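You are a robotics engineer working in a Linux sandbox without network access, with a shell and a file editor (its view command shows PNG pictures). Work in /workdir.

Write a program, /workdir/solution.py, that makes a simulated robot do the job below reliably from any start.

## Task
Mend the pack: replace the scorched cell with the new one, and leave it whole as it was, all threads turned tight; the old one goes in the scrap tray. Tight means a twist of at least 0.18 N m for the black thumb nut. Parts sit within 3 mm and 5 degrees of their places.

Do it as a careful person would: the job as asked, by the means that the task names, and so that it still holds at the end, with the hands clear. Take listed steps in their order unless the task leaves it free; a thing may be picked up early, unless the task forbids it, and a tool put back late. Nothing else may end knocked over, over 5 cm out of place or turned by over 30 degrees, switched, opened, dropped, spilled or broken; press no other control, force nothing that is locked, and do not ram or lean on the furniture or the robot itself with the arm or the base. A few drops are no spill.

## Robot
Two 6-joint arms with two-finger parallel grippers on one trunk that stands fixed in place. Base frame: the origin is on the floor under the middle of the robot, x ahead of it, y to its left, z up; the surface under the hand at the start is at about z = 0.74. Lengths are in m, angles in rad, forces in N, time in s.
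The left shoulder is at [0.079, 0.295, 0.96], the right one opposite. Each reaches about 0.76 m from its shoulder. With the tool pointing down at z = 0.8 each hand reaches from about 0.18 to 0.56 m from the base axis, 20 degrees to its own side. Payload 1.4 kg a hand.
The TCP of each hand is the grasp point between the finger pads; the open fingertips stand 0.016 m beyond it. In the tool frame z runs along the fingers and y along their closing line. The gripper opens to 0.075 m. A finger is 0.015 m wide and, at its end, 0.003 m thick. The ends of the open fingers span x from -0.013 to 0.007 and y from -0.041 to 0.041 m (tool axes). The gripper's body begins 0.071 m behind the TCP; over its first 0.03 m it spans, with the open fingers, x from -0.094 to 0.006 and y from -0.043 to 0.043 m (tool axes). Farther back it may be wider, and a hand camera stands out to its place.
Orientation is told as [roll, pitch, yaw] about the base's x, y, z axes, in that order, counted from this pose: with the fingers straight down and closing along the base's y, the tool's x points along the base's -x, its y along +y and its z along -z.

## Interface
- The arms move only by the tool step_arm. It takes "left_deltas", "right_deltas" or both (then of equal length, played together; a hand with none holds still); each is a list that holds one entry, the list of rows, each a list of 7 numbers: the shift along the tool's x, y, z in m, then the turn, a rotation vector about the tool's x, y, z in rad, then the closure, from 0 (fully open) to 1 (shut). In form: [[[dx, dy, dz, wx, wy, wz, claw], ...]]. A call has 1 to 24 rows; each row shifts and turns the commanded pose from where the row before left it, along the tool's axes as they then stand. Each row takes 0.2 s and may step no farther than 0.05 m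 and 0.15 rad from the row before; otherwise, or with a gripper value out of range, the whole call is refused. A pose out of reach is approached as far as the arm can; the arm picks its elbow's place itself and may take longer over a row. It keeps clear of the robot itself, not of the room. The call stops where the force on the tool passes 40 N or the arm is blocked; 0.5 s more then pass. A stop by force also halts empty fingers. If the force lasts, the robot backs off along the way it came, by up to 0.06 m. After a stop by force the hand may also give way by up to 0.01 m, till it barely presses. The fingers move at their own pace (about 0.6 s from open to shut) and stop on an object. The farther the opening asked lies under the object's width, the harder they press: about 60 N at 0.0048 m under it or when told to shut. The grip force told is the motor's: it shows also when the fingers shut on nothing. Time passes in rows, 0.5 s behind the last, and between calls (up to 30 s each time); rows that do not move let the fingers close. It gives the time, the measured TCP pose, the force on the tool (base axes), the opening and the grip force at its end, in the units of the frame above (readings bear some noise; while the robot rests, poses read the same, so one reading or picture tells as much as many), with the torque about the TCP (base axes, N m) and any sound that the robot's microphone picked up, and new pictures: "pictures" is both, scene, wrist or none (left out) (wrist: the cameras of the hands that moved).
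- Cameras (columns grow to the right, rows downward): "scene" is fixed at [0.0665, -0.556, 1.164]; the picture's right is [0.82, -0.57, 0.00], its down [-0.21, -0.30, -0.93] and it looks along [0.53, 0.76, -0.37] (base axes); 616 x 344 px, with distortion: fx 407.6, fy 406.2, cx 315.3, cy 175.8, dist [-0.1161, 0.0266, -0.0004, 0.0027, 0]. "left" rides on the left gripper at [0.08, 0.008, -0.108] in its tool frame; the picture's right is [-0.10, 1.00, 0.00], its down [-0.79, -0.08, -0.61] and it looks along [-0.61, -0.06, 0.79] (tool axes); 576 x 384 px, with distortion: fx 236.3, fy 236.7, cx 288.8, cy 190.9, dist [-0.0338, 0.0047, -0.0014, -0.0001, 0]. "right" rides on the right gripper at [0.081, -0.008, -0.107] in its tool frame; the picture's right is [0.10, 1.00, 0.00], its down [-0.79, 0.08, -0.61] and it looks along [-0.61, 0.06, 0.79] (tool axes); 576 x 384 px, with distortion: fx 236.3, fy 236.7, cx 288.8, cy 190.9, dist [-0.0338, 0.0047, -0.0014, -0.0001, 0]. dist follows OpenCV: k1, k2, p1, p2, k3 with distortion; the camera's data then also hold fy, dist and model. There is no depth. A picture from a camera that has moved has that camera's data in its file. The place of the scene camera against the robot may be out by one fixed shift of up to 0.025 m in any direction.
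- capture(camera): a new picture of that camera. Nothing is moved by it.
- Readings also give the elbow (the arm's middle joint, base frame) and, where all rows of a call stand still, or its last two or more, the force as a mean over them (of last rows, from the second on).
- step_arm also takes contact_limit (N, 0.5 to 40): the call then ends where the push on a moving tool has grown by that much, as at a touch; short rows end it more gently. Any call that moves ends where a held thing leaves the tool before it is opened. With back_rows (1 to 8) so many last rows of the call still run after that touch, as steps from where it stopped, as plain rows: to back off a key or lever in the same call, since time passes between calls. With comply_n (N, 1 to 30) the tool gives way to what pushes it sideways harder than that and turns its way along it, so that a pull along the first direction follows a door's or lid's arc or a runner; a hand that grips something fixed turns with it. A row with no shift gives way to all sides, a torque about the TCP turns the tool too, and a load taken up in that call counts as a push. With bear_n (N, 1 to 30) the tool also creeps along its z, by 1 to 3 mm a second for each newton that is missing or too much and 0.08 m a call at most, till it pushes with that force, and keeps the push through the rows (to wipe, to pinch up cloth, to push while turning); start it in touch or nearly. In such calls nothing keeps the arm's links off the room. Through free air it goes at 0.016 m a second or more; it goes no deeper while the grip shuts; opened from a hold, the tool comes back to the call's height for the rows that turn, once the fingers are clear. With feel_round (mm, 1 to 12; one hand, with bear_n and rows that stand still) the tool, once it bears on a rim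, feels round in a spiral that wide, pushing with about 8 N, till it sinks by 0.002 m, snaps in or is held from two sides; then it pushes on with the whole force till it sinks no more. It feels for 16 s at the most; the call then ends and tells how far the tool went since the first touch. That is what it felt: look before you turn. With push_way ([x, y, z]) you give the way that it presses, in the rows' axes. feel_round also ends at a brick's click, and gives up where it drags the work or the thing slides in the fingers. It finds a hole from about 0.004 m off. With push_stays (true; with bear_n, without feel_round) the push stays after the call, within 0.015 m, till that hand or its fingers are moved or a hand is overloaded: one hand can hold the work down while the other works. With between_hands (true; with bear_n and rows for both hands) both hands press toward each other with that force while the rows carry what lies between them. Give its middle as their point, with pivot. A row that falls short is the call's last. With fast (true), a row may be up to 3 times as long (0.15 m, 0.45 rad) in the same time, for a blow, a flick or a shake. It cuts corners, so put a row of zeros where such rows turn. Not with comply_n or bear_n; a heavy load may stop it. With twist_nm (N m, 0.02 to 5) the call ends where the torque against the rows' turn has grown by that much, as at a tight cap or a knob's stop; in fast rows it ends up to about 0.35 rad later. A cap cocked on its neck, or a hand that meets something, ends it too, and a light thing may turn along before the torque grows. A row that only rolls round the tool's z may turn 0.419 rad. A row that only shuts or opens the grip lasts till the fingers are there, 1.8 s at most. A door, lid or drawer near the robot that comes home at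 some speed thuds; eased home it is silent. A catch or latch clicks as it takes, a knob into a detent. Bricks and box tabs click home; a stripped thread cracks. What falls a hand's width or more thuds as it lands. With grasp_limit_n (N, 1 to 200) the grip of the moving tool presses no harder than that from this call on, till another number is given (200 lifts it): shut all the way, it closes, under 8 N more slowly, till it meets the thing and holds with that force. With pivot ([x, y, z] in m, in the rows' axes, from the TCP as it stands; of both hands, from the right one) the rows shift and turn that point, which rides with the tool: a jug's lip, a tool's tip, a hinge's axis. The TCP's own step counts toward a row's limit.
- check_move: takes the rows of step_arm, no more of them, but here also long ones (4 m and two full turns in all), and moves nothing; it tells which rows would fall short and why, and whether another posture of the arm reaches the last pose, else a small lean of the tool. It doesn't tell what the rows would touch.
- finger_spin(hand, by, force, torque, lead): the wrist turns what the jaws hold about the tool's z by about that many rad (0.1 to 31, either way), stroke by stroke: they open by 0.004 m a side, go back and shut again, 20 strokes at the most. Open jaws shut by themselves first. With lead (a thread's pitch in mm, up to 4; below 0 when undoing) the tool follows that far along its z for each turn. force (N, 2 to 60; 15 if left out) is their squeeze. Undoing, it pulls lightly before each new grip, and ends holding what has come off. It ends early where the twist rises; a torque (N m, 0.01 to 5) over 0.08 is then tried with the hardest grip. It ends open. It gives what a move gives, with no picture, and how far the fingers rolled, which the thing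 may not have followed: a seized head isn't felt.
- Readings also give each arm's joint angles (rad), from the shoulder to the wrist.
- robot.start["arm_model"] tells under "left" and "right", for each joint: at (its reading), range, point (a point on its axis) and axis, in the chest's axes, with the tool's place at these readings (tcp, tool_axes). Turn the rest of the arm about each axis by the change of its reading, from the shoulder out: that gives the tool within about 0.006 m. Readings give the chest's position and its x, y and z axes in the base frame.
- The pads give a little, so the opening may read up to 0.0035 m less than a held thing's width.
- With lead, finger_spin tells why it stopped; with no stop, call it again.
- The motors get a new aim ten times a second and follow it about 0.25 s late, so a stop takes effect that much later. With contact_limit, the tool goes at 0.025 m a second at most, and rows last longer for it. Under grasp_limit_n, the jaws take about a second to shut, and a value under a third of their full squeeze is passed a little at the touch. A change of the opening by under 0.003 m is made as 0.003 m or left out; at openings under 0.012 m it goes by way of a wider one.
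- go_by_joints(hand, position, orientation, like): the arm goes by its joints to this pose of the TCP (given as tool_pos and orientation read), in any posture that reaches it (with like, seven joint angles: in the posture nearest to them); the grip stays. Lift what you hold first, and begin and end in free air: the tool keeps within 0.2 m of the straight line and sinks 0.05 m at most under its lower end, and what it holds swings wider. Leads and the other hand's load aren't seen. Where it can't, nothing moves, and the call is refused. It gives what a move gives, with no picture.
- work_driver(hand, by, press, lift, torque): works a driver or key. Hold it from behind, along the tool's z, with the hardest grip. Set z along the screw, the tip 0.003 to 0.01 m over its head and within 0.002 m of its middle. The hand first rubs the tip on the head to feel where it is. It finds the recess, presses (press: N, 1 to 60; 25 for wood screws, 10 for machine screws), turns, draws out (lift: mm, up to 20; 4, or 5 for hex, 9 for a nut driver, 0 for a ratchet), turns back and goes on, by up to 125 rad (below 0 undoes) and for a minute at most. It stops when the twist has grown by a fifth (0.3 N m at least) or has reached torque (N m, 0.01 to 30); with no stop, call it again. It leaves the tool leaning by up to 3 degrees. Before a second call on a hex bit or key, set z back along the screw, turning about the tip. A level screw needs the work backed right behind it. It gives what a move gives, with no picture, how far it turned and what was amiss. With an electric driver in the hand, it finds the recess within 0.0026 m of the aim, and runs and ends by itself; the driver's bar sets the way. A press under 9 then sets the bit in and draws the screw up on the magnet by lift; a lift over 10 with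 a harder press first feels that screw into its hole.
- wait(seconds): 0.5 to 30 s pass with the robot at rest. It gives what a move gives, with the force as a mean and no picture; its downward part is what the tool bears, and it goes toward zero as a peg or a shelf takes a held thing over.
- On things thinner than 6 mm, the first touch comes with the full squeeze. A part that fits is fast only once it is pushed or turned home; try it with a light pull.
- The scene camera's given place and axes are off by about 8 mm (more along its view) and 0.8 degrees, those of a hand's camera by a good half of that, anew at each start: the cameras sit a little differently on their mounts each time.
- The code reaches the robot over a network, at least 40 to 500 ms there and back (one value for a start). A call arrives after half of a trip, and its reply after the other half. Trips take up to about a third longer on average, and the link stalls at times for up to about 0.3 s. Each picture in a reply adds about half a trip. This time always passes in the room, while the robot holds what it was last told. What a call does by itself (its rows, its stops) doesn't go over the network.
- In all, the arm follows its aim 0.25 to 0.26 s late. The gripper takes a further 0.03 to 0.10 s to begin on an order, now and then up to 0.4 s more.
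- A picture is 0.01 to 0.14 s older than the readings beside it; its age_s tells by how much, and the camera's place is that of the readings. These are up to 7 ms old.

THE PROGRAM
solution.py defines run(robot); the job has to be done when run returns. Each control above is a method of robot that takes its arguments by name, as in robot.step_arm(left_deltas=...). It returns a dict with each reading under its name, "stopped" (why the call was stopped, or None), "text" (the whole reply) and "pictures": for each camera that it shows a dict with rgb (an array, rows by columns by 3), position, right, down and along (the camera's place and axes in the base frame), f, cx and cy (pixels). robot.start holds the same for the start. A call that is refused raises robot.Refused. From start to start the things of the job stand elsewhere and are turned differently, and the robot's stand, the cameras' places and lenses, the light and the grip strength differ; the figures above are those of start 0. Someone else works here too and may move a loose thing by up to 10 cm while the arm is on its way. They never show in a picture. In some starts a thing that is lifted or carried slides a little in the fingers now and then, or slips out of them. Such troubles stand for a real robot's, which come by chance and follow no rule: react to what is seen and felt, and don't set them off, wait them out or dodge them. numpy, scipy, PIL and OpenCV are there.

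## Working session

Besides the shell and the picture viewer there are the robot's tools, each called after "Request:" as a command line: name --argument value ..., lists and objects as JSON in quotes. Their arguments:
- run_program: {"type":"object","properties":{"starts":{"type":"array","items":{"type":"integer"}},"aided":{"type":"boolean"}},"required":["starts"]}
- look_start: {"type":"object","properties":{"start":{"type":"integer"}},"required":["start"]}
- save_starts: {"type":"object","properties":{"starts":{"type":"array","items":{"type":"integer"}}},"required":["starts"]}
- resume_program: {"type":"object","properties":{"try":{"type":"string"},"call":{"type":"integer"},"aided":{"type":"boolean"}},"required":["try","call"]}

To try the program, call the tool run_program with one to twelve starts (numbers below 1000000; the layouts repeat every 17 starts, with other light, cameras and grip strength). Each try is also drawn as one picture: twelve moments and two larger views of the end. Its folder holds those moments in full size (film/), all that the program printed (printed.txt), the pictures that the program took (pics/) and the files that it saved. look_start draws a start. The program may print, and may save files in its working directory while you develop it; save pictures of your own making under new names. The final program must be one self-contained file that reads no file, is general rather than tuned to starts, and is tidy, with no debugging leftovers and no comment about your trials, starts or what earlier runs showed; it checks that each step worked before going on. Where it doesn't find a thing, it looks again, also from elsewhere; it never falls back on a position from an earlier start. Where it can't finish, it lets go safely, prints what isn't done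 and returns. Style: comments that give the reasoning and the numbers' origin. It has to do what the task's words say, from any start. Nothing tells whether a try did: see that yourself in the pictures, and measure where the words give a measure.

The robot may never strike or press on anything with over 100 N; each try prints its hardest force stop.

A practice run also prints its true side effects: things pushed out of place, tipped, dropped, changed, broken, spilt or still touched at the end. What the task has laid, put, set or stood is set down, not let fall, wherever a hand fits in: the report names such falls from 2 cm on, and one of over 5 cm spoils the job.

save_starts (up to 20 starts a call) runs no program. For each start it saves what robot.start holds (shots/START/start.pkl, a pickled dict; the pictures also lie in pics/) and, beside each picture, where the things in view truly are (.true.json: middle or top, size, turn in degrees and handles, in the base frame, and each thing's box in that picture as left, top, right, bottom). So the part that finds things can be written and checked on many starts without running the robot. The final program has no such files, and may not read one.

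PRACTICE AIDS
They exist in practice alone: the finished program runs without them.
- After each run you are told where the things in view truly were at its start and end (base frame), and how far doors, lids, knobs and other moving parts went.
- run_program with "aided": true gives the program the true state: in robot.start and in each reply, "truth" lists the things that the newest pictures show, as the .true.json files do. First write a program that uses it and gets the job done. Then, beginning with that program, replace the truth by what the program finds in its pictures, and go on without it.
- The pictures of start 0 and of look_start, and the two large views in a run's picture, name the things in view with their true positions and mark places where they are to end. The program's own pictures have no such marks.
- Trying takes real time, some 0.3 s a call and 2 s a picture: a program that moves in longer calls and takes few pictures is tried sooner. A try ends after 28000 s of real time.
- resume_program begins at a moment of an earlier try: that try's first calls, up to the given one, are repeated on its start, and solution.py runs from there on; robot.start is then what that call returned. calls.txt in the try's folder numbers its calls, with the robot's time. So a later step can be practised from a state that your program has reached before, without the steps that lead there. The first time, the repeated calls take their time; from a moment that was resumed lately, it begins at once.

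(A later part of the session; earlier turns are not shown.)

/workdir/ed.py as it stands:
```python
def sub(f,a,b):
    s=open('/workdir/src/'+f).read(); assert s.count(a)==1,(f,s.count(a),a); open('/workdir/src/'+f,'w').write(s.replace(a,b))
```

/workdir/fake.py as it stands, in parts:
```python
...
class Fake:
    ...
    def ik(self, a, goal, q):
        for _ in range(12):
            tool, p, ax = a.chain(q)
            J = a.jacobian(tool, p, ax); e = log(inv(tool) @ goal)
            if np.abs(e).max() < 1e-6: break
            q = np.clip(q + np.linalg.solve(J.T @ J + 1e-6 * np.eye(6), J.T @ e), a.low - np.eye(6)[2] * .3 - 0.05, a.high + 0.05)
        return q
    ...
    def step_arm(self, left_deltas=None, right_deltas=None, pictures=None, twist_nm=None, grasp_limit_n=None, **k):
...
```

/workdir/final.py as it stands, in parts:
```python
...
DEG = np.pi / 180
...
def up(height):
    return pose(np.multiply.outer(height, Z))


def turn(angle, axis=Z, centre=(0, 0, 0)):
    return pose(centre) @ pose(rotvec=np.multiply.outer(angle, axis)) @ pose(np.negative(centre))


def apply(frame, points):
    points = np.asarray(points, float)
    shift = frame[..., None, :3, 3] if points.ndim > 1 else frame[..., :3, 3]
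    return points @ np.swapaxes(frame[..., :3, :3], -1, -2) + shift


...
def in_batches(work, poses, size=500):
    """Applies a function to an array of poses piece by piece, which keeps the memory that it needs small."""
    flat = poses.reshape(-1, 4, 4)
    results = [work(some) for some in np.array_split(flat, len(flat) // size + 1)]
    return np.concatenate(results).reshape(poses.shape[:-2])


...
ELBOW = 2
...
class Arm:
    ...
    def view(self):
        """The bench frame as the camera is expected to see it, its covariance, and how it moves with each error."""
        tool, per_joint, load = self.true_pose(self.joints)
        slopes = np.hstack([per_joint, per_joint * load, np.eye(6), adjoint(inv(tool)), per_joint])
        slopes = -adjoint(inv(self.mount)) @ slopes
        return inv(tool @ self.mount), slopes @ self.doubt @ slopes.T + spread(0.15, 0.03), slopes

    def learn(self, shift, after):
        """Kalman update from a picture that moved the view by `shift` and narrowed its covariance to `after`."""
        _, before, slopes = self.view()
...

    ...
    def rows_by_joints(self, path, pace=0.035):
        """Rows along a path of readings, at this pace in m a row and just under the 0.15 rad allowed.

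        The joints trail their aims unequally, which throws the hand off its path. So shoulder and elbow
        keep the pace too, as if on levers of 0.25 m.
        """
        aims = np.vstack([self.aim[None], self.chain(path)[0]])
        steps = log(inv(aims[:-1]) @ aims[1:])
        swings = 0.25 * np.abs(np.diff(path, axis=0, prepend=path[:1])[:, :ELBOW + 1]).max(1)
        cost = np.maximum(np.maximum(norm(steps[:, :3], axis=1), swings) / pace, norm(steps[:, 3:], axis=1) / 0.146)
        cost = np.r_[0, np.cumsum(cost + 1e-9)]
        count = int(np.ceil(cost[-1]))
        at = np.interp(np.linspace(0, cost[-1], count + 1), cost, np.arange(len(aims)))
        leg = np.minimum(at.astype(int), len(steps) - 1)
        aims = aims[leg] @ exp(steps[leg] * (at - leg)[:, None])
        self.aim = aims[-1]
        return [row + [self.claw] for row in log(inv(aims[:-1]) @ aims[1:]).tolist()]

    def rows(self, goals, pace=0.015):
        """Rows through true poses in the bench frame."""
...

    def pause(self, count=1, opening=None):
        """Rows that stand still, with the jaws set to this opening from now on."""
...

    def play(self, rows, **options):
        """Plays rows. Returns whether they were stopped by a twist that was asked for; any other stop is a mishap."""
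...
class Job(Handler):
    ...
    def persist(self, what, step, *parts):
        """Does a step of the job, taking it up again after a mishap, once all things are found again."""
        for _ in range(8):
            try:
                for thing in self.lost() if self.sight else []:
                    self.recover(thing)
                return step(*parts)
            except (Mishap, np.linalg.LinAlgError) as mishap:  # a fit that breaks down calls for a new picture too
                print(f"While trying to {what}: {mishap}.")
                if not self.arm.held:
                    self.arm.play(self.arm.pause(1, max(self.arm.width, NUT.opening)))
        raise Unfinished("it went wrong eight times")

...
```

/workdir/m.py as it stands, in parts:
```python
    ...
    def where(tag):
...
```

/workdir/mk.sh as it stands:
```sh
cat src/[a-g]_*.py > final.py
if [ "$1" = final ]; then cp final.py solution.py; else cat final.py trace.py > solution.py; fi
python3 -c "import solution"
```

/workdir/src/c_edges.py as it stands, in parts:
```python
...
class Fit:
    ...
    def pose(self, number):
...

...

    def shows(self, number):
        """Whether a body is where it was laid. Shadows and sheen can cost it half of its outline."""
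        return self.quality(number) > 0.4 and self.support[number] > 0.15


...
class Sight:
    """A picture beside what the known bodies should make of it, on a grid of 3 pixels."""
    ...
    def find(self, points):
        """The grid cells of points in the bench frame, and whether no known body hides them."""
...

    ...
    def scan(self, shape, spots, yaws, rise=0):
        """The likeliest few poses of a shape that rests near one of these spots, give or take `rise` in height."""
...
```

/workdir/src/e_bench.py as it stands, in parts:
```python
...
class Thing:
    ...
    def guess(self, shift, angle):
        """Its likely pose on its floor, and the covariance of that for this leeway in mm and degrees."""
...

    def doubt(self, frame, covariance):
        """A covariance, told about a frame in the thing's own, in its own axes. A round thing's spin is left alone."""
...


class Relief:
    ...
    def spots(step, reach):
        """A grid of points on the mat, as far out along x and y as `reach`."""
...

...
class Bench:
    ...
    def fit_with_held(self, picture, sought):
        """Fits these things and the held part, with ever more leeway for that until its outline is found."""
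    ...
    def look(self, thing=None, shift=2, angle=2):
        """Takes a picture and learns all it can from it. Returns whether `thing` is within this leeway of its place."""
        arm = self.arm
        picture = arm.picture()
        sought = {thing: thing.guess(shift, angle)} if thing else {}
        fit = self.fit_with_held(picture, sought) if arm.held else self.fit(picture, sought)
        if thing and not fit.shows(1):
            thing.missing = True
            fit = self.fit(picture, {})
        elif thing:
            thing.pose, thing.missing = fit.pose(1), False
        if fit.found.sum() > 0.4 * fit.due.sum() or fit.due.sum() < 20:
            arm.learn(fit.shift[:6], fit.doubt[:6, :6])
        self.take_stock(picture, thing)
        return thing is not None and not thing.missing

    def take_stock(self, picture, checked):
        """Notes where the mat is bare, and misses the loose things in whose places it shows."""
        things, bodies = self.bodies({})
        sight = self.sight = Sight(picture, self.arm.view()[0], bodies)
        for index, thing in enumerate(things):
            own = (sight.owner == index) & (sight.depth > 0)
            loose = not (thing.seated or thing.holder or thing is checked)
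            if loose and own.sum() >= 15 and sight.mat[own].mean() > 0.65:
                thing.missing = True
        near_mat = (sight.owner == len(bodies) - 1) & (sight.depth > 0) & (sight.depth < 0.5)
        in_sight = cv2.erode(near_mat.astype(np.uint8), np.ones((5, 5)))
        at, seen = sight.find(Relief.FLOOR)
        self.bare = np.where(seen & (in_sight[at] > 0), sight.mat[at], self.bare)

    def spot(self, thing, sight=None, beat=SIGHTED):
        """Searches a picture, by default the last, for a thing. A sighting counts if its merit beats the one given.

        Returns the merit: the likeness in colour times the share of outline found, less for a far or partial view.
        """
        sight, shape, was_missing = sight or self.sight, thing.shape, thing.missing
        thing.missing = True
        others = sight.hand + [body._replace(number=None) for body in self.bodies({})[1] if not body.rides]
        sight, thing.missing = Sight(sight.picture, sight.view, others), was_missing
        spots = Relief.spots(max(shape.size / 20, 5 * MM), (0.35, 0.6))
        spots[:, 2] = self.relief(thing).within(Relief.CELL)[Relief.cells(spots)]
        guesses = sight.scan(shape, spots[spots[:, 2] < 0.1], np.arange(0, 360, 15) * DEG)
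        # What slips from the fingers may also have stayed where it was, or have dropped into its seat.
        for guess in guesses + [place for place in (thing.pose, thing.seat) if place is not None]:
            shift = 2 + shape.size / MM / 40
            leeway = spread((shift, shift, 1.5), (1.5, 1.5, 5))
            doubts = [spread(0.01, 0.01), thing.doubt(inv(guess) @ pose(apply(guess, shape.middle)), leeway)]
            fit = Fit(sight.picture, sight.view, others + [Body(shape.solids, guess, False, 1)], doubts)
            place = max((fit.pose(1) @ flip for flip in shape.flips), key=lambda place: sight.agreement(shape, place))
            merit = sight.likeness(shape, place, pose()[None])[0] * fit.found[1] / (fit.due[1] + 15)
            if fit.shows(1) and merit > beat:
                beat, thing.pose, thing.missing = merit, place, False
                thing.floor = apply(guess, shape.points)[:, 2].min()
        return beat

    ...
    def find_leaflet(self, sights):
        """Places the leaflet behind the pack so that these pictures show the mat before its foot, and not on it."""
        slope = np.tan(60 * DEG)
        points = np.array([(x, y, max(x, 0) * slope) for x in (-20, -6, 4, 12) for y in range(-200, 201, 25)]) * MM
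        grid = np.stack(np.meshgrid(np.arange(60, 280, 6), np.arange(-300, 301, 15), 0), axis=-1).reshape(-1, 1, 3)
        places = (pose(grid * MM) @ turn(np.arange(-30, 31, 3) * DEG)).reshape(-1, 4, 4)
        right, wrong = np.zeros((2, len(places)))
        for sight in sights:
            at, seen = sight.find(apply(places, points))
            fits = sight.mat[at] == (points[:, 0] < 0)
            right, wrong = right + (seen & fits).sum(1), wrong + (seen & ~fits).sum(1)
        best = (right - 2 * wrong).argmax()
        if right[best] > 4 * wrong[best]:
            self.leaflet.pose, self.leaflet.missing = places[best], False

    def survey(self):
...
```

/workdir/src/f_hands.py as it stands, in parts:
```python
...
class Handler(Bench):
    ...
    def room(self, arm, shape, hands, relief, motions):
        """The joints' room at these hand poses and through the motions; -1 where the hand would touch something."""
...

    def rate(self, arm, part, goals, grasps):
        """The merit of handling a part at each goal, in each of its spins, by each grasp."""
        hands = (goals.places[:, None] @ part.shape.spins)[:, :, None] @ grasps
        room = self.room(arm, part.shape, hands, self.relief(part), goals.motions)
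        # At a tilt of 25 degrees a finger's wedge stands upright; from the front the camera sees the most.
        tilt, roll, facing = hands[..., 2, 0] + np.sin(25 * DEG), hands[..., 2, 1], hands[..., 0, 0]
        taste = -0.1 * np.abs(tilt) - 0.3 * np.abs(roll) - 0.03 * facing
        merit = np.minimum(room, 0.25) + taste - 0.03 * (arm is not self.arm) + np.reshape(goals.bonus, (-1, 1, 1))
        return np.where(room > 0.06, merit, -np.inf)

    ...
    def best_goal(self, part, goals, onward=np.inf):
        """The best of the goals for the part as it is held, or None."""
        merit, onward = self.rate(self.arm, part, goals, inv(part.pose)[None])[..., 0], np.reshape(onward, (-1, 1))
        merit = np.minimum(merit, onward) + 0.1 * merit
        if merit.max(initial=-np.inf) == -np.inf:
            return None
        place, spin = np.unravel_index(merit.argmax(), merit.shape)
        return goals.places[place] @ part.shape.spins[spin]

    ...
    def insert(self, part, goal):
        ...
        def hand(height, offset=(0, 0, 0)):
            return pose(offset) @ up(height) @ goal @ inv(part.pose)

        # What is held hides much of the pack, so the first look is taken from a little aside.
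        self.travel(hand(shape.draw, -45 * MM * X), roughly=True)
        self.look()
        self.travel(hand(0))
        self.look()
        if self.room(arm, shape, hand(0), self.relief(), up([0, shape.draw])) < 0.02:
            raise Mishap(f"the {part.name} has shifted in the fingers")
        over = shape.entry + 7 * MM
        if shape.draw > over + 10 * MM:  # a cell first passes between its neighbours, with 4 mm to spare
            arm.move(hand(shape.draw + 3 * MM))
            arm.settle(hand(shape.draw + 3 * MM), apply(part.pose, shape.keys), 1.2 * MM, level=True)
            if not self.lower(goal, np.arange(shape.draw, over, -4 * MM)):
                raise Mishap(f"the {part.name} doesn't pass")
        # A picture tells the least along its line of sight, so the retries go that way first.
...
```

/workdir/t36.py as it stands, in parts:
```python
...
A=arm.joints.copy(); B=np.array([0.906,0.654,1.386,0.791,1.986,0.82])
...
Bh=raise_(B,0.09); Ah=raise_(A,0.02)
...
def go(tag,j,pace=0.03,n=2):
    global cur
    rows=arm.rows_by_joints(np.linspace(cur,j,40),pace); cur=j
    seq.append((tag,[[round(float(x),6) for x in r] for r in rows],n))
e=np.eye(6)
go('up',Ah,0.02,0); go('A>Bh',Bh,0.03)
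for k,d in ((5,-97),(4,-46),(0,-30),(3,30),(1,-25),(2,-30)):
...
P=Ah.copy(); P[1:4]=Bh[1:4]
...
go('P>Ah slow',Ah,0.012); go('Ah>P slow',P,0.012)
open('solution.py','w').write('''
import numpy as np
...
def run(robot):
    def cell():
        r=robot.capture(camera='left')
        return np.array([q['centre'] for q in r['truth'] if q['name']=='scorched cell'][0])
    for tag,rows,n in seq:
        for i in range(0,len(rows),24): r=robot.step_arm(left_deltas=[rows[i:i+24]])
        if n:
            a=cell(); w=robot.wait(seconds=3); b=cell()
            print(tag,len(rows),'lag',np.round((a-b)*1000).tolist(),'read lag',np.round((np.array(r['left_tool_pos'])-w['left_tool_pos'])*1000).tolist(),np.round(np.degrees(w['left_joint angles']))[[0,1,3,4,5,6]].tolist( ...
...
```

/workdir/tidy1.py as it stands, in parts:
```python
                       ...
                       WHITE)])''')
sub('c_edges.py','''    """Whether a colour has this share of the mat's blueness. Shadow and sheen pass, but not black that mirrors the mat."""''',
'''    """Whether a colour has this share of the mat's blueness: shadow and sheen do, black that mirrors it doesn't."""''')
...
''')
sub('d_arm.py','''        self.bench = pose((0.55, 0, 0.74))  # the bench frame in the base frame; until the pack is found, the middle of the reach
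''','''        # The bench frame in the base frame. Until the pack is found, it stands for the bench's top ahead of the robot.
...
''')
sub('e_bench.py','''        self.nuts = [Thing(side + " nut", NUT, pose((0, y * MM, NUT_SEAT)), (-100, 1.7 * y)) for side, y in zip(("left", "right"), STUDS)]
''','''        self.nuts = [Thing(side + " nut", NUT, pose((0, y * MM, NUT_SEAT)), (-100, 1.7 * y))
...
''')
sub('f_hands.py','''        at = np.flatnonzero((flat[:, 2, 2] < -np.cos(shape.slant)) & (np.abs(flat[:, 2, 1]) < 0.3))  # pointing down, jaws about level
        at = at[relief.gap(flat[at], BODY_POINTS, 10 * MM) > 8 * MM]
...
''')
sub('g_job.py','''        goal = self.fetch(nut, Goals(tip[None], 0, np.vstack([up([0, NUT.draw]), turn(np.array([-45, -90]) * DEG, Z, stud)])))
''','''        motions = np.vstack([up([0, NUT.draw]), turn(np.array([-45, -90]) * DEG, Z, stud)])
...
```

Request:
resume_program --try "029_start217" --call 405 --aided true

```text
start 217: the program ran to its end; ended at 1242 s after 89 calls; force stops 0; side effects: wr scorched is still touched; picture: runs/033_start217/film.png
truly, at the start (base frame, m): green cell middle [0.54, 0.16, 0.784], turned -90.0 degrees; green cell middle [0.54, 0.13, 0.784], turned -90.0 degrees; green cell middle [0.54, 0.1, 0.784], turned -90.0 degrees; new cell middle [0.481, 0.3, 0.772], turned -110.0 degrees; green cell middle [0.54, 0.04, 0.784], turned -90.0 degrees; pack cover middle [0.54, 0.1, 0.824], turned -90.0 degrees; black thumb nut middle [0.54, 0.187, 0.844], turned -90.0 degrees; black thumb nut middle [0.54, 0.013, 0.844], turned -90.0 degrees; scorched cell middle [0.54, 0.07, 0.784], turned -90.0 degrees; scrap top [0.54, -0.17, 0.744], turned -90.0 degrees; five-cell pack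 base middle [0.54, 0.1, 0.797], turned -90.0 degrees; scrap tray middle [0.54, -0.17, 0.757], turned -90.0 degrees
truly, at the end (base frame, m): green cell middle [0.54, 0.16, 0.784], turned -90.0 degrees; green cell middle [0.54, 0.13, 0.784], turned -90.0 degrees; green cell middle [0.54, 0.1, 0.784], turned -90.0 degrees; new cell middle [0.481, 0.3, 0.772], turned -110.0 degrees; green cell middle [0.54, 0.04, 0.784], turned -90.0 degrees; contact strip middle [0.441, 0.099, 0.747], turned -90.0 degrees; pack cover middle [0.362, 0.1, 0.752], turned -90.0 degrees; black thumb nut middle [0.44, 0.249, 0.748], turned -85.0 degrees; black thumb nut middle [0.442, -0.059, 0.748], turned -92.0 degrees; scorched cell middle [0.507, 0.068, 0.956], turned -91.0 degrees; scrap top [0.54, -0.17, 0.744], turned -90.0 degrees; five-cell pack base middle [0.54, 0.1, 0.797], turned -90.0 degrees; leaflet middle [0.789, 0.097, 0.873], turned -79.0 degrees; scrap tray middle [0.54, -0.17, 0.757], turned -90.0 degrees
A>Bh 10 lag [-33.0, 45.0, -64.0] read lag [1.0, -2.0, 1.0] [52.0, 36.0, 61.0, 65.0, 113.0, 47.0] None
j5-97 12 lag [0.0, 0.0, 0.0] read lag [0.0, 0.0, -0.0] [52.0, 35.0, 62.0, 65.0, 114.0, -50.0] None
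j5 back 12 lag [0.0, 0.0, 0.0] read lag [0.0, -0.0, 1.0] [52.0, 36.0, 62.0, 65.0, 114.0, 47.0] None
j4-46 6 lag [0.0, 0.0, 0.0] read lag [0.0, 0.0, 0.0] [52.0, 36.0, 62.0, 65.0, 69.0, 47.0] None
j4 back 6 lag [0.0, 0.0, 0.0] read lag [0.0, -0.0, 0.0] [52.0, 35.0, 62.0, 65.0, 114.0, 47.0] None
j0-30 9 lag [0.0, 0.0, 1.0] read lag [-0.0, 0.0, -1.0] [21.0, 36.0, 61.0, 65.0, 113.0, 47.0] None
j0 back 9 lag [0.0, 0.0, 0.0] read lag [0.0, 1.0, 0.0] [52.0, 35.0, 62.0, 64.0, 114.0, 47.0] None
j3+30 5 lag [0.0, 0.0, 0.0] read lag [0.0, 0.0, -0.0] [52.0, 35.0, 63.0, 88.0, 114.0, 47.0] None
j3 back 5 lag [0.0, 0.0, 0.0] read lag [-0.0, 0.0, -0.0] [52.0, 36.0, 61.0, 59.0, 114.0, 47.0] None
j1-25 7 lag [0.0, 0.0, 0.0] read lag [0.0, 0.0, -0.0] [52.0, 4.0, 73.0, 54.0, 113.0, 47.0] None
j1 back 7 lag [0.0, 0.0, 1.0] read lag [0.0, -0.0, 0.0] [52.0, 35.0, 62.0, 58.0, 114.0, 47.0] None
j2-30 7 lag [1.0, 0.0, -1.0] read lag [0.0, 0.0, -1.0] [52.0, 27.0, 48.0, 52.0, 113.0, 47.0] None
j2 back 7 lag [0.0, 0.0, 0.0] read lag [0.0, 0.0, 1.0] [52.0, 36.0, 61.0, 59.0, 114.0, 47.0] None
toP 10 lag [0.0, 0.0, 0.0] read lag [0.0, -0.0, 0.0] [22.0, 35.0, 64.0, 57.0, 65.0, -48.0] None
P>Ah 6 lag [51.0, -20.0, 73.0] read lag [-3.0, 1.0, -4.0] [22.0, 68.0, 19.0, 74.0, 65.0, -48.0] None
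Ah>P 6 lag [-76.0, 31.0, -93.0] read lag [3.0, -1.0, 2.0] [22.0, 34.0, 65.0, 55.0, 65.0, -48.0] stopped in row 6 (left hand): the arm was blocked; the commanded pose is now the measured one
P>M 4 lag [9.0, -4.0, 14.0] read lag [-1.0, 1.0, 0.0] [22.0, 57.0, 35.0, 67.0, 65.0, -48.0] None
M>Ah 2 lag [38.0, -16.0, 50.0] read lag [-3.0, 1.0, -5.0] [22.0, 68.0, 19.0, 74.0, 65.0, -48.0] None
Ah>M 2 lag [-42.0, 17.0, -41.0] read lag [0.0, -0.0, -1.0] [22.0, 56.0, 36.0, 66.0, 65.0, -48.0] None
M>P 4 lag [-13.0, 5.0, -21.0] read lag [1.0, -0.0, -1.0] [22.0, 35.0, 65.0, 56.0, 65.0, -48.0] None
P>Ah slow 14 lag [47.0, -18.0, 73.0] read lag [-1.0, 0.0, 1.0] [22.0, 68.0, 19.0, 74.0, 65.0, -48.0] None
Ah>P slow 14 lag [-56.0, 23.0, -74.0] read lag [0.0, -0.0, -1.0] [22.0, 34.0, 65.0, 55.0, 65.0, -48.0] stopped in row 14 (left hand): the arm was blocked; the commanded pose is now the measured one
```

```bash
cd /workdir && export OMP_NUM_THREADS=1 OPENBLAS_NUM_THREADS=1 && rm -rf src_029 && cp -r src src_029 && python3 - <<'E'
from ed import sub
sub('d_arm.py','''        The joints trail their aims unequally, which throws the hand off its path. So shoulder and elbow
        keep the pace too, as if on levers of 0.25 m.
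        """''','''        The joints trail their aims unequally, which throws the hand off its path. So shoulder and elbow
        keep the pace too, as if on levers of 0.25 m. Near full stretch a quick elbow makes the hand dip or rear
        by centimetres, unknown to the readings. There it takes 1 degree a row, rising with the square of its bend.
        """''')
sub('d_arm.py','''        cost = np.r_[0, np.cumsum(cost + 1e-9)]
''','''        stretches = np.abs(np.diff(1 / np.r_[self.joints[ELBOW], path[:, ELBOW]]))
        cost = np.r_[0, np.cumsum(np.maximum(cost, stretches / 0.08) + 1e-9)]
''')
sub('e_bench.py','''        arm = self.arm
        picture = arm.picture()
        sought = {thing: thing.guess(shift, angle)} if thing else {}
        fit = self.fit_with_held(picture, sought) if arm.held else self.fit(picture, sought)
        if thing and not fit.shows(1):
            thing.missing = True
            fit = self.fit(picture, {})
        elif thing:
            thing.pose, thing.missing = fit.pose(1), False
        if fit.found.sum() > 0.4 * fit.due.sum() or fit.due.sum() < 20:
            arm.learn(fit.shift[:6], fit.doubt[:6, :6])
        self.take_stock(picture, thing)
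        return thing is not None and not thing.missing

    def take_stock(self, picture, checked):
        """Notes where the mat is bare, and misses the loose things in whose places it shows."""
        things, bodies = self.bodies({})
        sight = self.sight = Sight(picture, self.arm.view()[0], bodies)
''','''        arm = self.arm
        sought = {thing: thing.guess(shift, angle)} if thing else {}
        for _ in range(3):
            picture = arm.picture()
            fit = self.fit_with_held(picture, sought) if arm.held else self.fit(picture, sought)
            if thing and not fit.shows(1):
                thing.missing = True
                fit = self.fit(picture, {})
            elif thing:
                thing.pose, thing.missing = fit.pose(1), False
            if fit.is_sound():
                arm.learn(fit.shift[:6], fit.doubt[:6, :6])
                break
            arm.play(arm.pause(4))  # the hand may still be creeping to where the readings put it
        things, bodies = self.bodies({})
        self.sight = Sight(picture, arm.view()[0], bodies)
        if fit.is_sound():
            self.take_stock(things, len(bodies) - 1, thing)
        return thing is not None and not thing.missing

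    def take_stock(self, things, mat_index, checked):
        """Notes where the last sight shows bare mat, and misses the loose things in whose places it does."""
        sight = self.sight
''')
sub('e_bench.py','''(sight.owner == len(bodies) - 1) & (sight.depth > 0)''','''(sight.owner == mat_index) & (sight.depth > 0)''')
sub('c_edges.py','''    def shows(self, number):
        """Whether a body is where''','''    def is_sound(self):
        """Whether the bodies on the bench bear the view out, or are too little in sight to speak against it."""
        numbers = list({body.number for body in self.bodies if body.number is not None and not body.rides})
        return self.found[numbers].sum() > 0.4 * self.due[numbers].sum() or self.due[numbers].sum() < 20

    def shows(self, number):
        """Whether a body is where''')
sub('e_bench.py','''        guesses = sight.scan(shape, spots[spots[:, 2] < 0.1], np.arange(0, 360, 15) * DEG)
''','''        guesses = sight.scan(shape, spots[spots[:, 2] < 0.1], np.arange(0, 360, 15) * DEG)
        if thing in (self.strip, self.cover):  # their two ends look alike, and a fall hardly turns them round
            guesses = [guess @ turn(np.pi * (guess[:3, 0] @ thing.pose[:3, 0] < 0)) for guess in guesses]
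''')
sub('f_hands.py','''    def rate(self, arm, part, goals, grasps):
        """The merit of handling a part at each goal, in each of its spins, by each grasp."""''','''    def rate(self, arm, part, goals, grasps, least=0.06):
        """The merit of handling a part at each goal, in each of its spins, by each grasp, given the least room."""''')
sub('f_hands.py','return np.where(room > 0.06, merit, -np.inf)','return np.where(room > least, merit, -np.inf)')
sub('f_hands.py','''        """The best of the goals for the part as it is held, or None."""
        merit, onward = self.rate(self.arm, part, goals, inv(part.pose)[None])[..., 0], np.reshape(onward, (-1, 1))
        merit = np.minimum(merit, onward) + 0.1 * merit
''','''        """The best of the goals for the part as it is held, or None. A grasp may cost half of the planned room."""
        merit = self.rate(self.arm, part, goals, inv(part.pose)[None], least=0.03)[..., 0]
        merit = np.minimum(merit, np.reshape(onward, (-1, 1))) + 0.1 * merit
''')
sub('f_hands.py','up([0, shape.draw])) < 0.02:','up([0, shape.draw])) < 0.01:')
sub('g_job.py','''        for _ in range(8):
            try:''','''        for _ in range(12):
            try:''')
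sub('g_job.py','it went wrong eight times','it went wrong twelve times')
sub('e_bench.py','''        right, wrong = np.zeros((2, len(places)))
        for sight in sights:
            at, seen = sight.find(apply(places, points))
            fits = sight.mat[at] == (points[:, 0] < 0)
            right, wrong = right + (seen & fits).sum(1), wrong + (seen & ~fits).sum(1)
        best = (right - 2 * wrong).argmax()
        if right[best] > 4 * wrong[best]:
            self.leaflet.pose, self.leaflet.missing = places[best], False
''','''
        def votes(some):
            """How many points, in all pictures, speak for and against each of these places."""
            found = [(sight, *sight.find(apply(some, points))) for sight in sights]
            fits = np.array([seen * np.where(sight.mat[at] == (points[:, 0] < 0), 1, -1) for sight, at, seen in found])
            return (fits > 0).sum((0, 2)), (fits < 0).sum((0, 2))

        best = places[in_batches(lambda some: np.dot([1, -2], votes(some)), places).argmax()]
        right, wrong = votes(best[None])
        if right[0] > 4 * wrong[0]:
            self.leaflet.pose, self.leaflet.missing = best, False
''')
E
sh mk.sh && awk 'length>120' final.py; python3 - <<'E'
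s=open('t36.py').read()
a=s.index("go('up',Ah"); b=s.index("open('solution.py'")
s=s[:a]+'''P=A.copy(); P[1:4]=Bh[1:4]
def el(deg): 
    js=np.linspace(P,Ah,400); return js[np.abs(js[:,2]-deg*DEG).argmin()]
go('up',el(27),0.02)
for d in (36,27,45,27,63,27,32,27): go(f'to {d}',el(d),0.04)
go('B',B,0.03); go('27',el(27),.03)
'''+s[b:]
s=s.replace("rows=arm.rows_by_joints","arm.joints=cur; rows=arm.rows_by_joints")
s=s.replace("r=robot.step_arm(left_deltas=[rows[i:i+24]])","r=robot.step_arm(left_deltas=[rows[i:i+24]],**({'pictures':'wrist'} if i+24>=len(rows) else {}))")
s=s.replace("a=cell();","a=np.array([q['centre'] for q in r['truth'] if q['name']=='scorched cell'][0]);")
open('t37.py','w').write(s)
E
python3 t37.py
```

```text
[ 0.4  1.1  0.6  1.2  1.2 -0.9] [ 0.4  1.2  0.4  1.4  1.2 -0.9] [0.9 0.6 1.1 1.1 2.  0.8]
[('up', 5), ('to 36', 7), ('to 27', 7), ('to 45', 11), ('to 27', 11), ('to 63', 15), ('to 27', 15), ('to 32', 5), ('to 27', 5), ('B', 19), ('27', 19)]
```

Request:
resume_program --try "029_start217" --call 405 --aided true

```text
start 217: the program ran to its end; ended at 1153 s after 33 calls; force stops 0; side effects: wr scorched is still touched; picture: runs/034_start217/film.png
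truly, at the start (base frame, m): green cell middle [0.54, 0.16, 0.784], turned -90.0 degrees; green cell middle [0.54, 0.13, 0.784], turned -90.0 degrees; green cell middle [0.54, 0.1, 0.784], turned -90.0 degrees; new cell middle [0.481, 0.3, 0.772], turned -110.0 degrees; green cell middle [0.54, 0.04, 0.784], turned -90.0 degrees; pack cover middle [0.54, 0.1, 0.824], turned -90.0 degrees; black thumb nut middle [0.54, 0.187, 0.844], turned -90.0 degrees; black thumb nut middle [0.54, 0.013, 0.844], turned -90.0 degrees; scorched cell middle [0.54, 0.07, 0.784], turned -90.0 degrees; scrap top [0.54, -0.17, 0.744], turned -90.0 degrees; five-cell pack base middle [0.54, 0.1, 0.797], turned -90.0 degrees; scrap tray middle [0.54, -0.17, 0.757], turned -90.0 degrees
truly, at the end (base frame, m): green cell middle [0.54, 0.16, 0.784], turned -90.0 degrees; green cell middle [0.54, 0.13, 0.784], turned -90.0 degrees; green cell middle [0.54, 0.1, 0.784], turned -90.0 degrees; new cell middle [0.481, 0.3, 0.772], turned -110.0 degrees; green cell middle [0.54, 0.04, 0.784], turned -90.0 degrees; contact strip middle [0.441, 0.099, 0.747], turned -90.0 degrees; pack cover middle [0.362, 0.1, 0.752], turned -90.0 degrees; black thumb nut middle [0.44, 0.249, 0.748], turned -85.0 degrees; black thumb nut middle [0.442, -0.059, 0.748], turned -92.0 degrees; scorched cell middle [0.525, 0.077, 0.877], turned -90.0 degrees; scrap top [0.54, -0.17, 0.744], turned -90.0 degrees; five-cell pack base middle [0.54, 0.1, 0.797], turned -90.0 degrees; leaflet middle [0.789, 0.097, 0.873], turned -79.0 degrees; scrap tray middle [0.54, -0.17, 0.757], turned -90.0 degrees
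up 5 lag [8.0, -3.0, 9.0] read lag [1.0, -0.0, 0.0] [21.0, 63.0, 27.0, 77.0, 68.0, -50.0] None
to 36 7 lag [-13.0, 5.0, -17.0] read lag [-0.0, 0.0, -2.0] [21.0, 55.0, 37.0, 73.0, 68.0, -50.0] None
to 27 7 lag [9.0, -4.0, 12.0] read lag [0.0, 0.0, 1.0] [21.0, 62.0, 28.0, 76.0, 68.0, -50.0] None
to 45 11 lag [-15.0, 6.0, -20.0] read lag [-2.0, 0.0, -2.0] [21.0, 48.0, 45.0, 70.0, 68.0, -50.0] None
to 27 11 lag [2.0, -1.0, 4.0] read lag [0.0, -0.0, 3.0] [21.0, 62.0, 29.0, 76.0, 68.0, -50.0] None
to 63 15 lag [-17.0, 6.0, -22.0] read lag [-1.0, 1.0, -2.0] [21.0, 36.0, 61.0, 65.0, 68.0, -50.0] None
to 27 15 lag [16.0, -7.0, 19.0] read lag [-0.0, 0.0, 0.0] [21.0, 63.0, 26.0, 78.0, 68.0, -50.0] None
to 32 5 lag [-10.0, 4.0, -14.0] read lag [-0.0, -0.0, -1.0] [21.0, 58.0, 34.0, 73.0, 68.0, -50.0] None
to 27 5 lag [-1.0, 1.0, 0.0] read lag [-0.0, 0.0, 0.0] [21.0, 61.0, 30.0, 75.0, 68.0, -50.0] None
B 19 lag [-9.0, 12.0, -14.0] read lag [-1.0, 1.0, -2.0] [52.0, 37.0, 80.0, 45.0, 113.0, 46.0] None
27 19 lag [21.0, -8.0, 28.0] read lag [-1.0, 0.0, -2.0] [21.0, 63.0, 27.0, 77.0, 68.0, -50.0] None
```

```bash
cd /workdir && export OMP_NUM_THREADS=1 OPENBLAS_NUM_THREADS=1 && python3 - <<'E'
from ed import sub
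sub('d_arm.py','''        by centimetres, unknown to the readings. There it takes 1 degree a row, rising with the square of its bend.
''','''        by centimetres, unknown to the readings; it stays true up to 0.7 degrees a row at a bend of 30, and 2.2 at 45.
''')
sub('d_arm.py','''        stretches = np.abs(np.diff(1 / np.r_[self.joints[ELBOW], path[:, ELBOW]]))
        cost = np.r_[0, np.cumsum(np.maximum(cost, stretches / 0.08) + 1e-9)]
''','''        stretches = np.abs(np.diff(np.r_[self.joints[ELBOW], path[:, ELBOW]].clip(self.low[ELBOW]) ** -2))
        cost = np.r_[0, np.cumsum(np.maximum(cost, stretches / 0.16) + 1e-9)]
''')
E
sh mk.sh && awk 'length>120' final.py; python3 t37.py
```

```text
[ 0.4  1.1  0.6  1.2  1.2 -0.9] [ 0.4  1.2  0.4  1.4  1.2 -0.9] [0.9 0.6 1.1 1.1 2.  0.8]
[('up', 10), ('to 36', 13), ('to 27', 13), ('to 45', 19), ('to 27', 19), ('to 63', 23), ('to 27', 23), ('to 32', 9), ('to 27', 9), ('B', 27), ('27', 27)]
```

Request:
resume_program --try "029_start217" --call 405 --aided true

```text
start 217: the program ran to its end; ended at 1170 s after 35 calls; force stops 0; side effects: wr scorched is still touched; picture: runs/035_start217/film.png
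truly, at the start (base frame, m): green cell middle [0.54, 0.16, 0.784], turned -90.0 degrees; green cell middle [0.54, 0.13, 0.784], turned -90.0 degrees; green cell middle [0.54, 0.1, 0.784], turned -90.0 degrees; new cell middle [0.481, 0.3, 0.772], turned -110.0 degrees; green cell middle [0.54, 0.04, 0.784], turned -90.0 degrees; pack cover middle [0.54, 0.1, 0.824], turned -90.0 degrees; black thumb nut middle [0.54, 0.187, 0.844], turned -90.0 degrees; black thumb nut middle [0.54, 0.013, 0.844], turned -90.0 degrees; scorched cell middle [0.54, 0.07, 0.784], turned -90.0 degrees; scrap top [0.54, -0.17, 0.744], turned -90.0 degrees; five-cell pack base middle [0.54, 0.1, 0.797], turned -90.0 degrees; scrap tray middle [0.54, -0.17, 0.757], turned -90.0 degrees
truly, at the end (base frame, m): green cell middle [0.54, 0.16, 0.784], turned -90.0 degrees; green cell middle [0.54, 0.13, 0.784], turned -90.0 degrees; green cell middle [0.54, 0.1, 0.784], turned -90.0 degrees; new cell middle [0.481, 0.3, 0.772], turned -110.0 degrees; green cell middle [0.54, 0.04, 0.784], turned -90.0 degrees; contact strip middle [0.441, 0.099, 0.747], turned -90.0 degrees; pack cover middle [0.362, 0.1, 0.752], turned -90.0 degrees; black thumb nut middle [0.44, 0.249, 0.748], turned -85.0 degrees; black thumb nut middle [0.442, -0.059, 0.748], turned -92.0 degrees; scorched cell middle [0.528, 0.075, 0.88], turned -90.0 degrees; scrap top [0.54, -0.17, 0.744], turned -90.0 degrees; five-cell pack base middle [0.54, 0.1, 0.797], turned -90.0 degrees; leaflet middle [0.789, 0.097, 0.873], turned -79.0 degrees; scrap tray middle [0.54, -0.17, 0.757], turned -90.0 degrees
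up 10 lag [0.0, 0.0, 1.0] read lag [0.0, -0.0, 0.0] [21.0, 63.0, 27.0, 76.0, 68.0, -50.0] None
to 36 13 lag [-1.0, 0.0, -1.0] read lag [-0.0, 0.0, -1.0] [21.0, 56.0, 36.0, 73.0, 68.0, -50.0] None
to 27 13 lag [1.0, 0.0, 0.0] read lag [0.0, 0.0, 0.0] [21.0, 61.0, 29.0, 75.0, 68.0, -50.0] None
to 45 19 lag [-1.0, 0.0, -1.0] read lag [-0.0, 0.0, -1.0] [21.0, 48.0, 46.0, 70.0, 68.0, -50.0] None
to 27 19 lag [7.0, -3.0, 12.0] read lag [-3.0, 1.0, -3.0] [21.0, 63.0, 27.0, 76.0, 68.0, -50.0] None
to 63 23 lag [-1.0, 0.0, 0.0] read lag [-0.0, 0.0, -0.0] [21.0, 36.0, 61.0, 65.0, 68.0, -50.0] None
to 27 23 lag [0.0, 0.0, -1.0] read lag [-0.0, 0.0, -0.0] [21.0, 61.0, 29.0, 75.0, 68.0, -50.0] None
to 32 9 lag [-3.0, 2.0, -5.0] read lag [0.0, 0.0, 1.0] [21.0, 58.0, 34.0, 73.0, 68.0, -50.0] None
to 27 9 lag [-1.0, 1.0, -2.0] read lag [-0.0, 0.0, 0.0] [21.0, 61.0, 30.0, 75.0, 68.0, -50.0] None
B 27 lag [0.0, 0.0, 0.0] read lag [-0.0, -0.0, -0.0] [52.0, 37.0, 81.0, 45.0, 114.0, 46.0] None
27 27 lag [0.0, -1.0, -1.0] read lag [-0.0, -0.0, -1.0] [21.0, 62.0, 28.0, 76.0, 68.0, -50.0] None
```

```bash
cd /workdir && export OMP_NUM_THREADS=1 OPENBLAS_NUM_THREADS=1 && sh mk.sh && (/usr/bin/time -f "%es %MKB" timeout 560 python3 fake.py 13 "seed=1, slip=0.002, mover=0.02" 2>&1 | tail -12 | cut -c1-200)
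```

```text
bash: line 259: /usr/bin/time: No such file or directory
```

```bash
cd /workdir && export OMP_NUM_THREADS=1 OPENBLAS_NUM_THREADS=1 && time (timeout 560 python3 fake.py 13 "seed=1, slip=0.002, mover=0.02" 2>&1 | tail -12 | cut -c1-200)
```

```text
While trying to put in the new cell: the new cell slipped out of the fingers.
The pack is mended.
start 13 clock 1776 real 266 pictures 156 ['new cell slipped', 'new cell fell 80']
[('old', '[-20.0 -269.9 4.0 | -0.0 0.0 120.0]', 0), ('contact strip', '[0.0 0.0 77.0 | 0.0 0.0 0.0]', 0), ('cover', '[0.0 0.0 71.0 | 0.0 0.0 0.0]', 0), ('left nut', '[0.0 87.0 96.0 | 0.0 0.0 0.0]', np
real	4m28.199s
user	4m21.439s
sys	0m6.678s
```

```bash
cd /workdir && export OMP_NUM_THREADS=1 OPENBLAS_NUM_THREADS=1 && time (timeout 560 python3 fake.py 7 "seed=2, slip=0.002, mover=0.02" 2>&1 | tail -12 | cut -c1-200)
```

```text
While trying to screw on the left nut: the left nut isn't where it was.
The pack is mended.
start 7 clock 1376 real 207 pictures 137 ['new cell moved', 'new cell moved', 'left nut moved', 'left nut slid']
[('old', '[-20.1 -230.2 4.0 | 0.0 -0.0 -105.0]', 0), ('contact strip', '[0.0 0.0 77.0 | 0.0 0.0 0.0]', 0), ('cover', '[0.0 0.0 71.0 | 0.0 0.0 0.0]', 0), ('left nut', '[0.0 87.0 96.0 | 0.0 0.0 0.0]', n
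real	3m29.301s
user	3m23.892s
sys	0m5.300s
```

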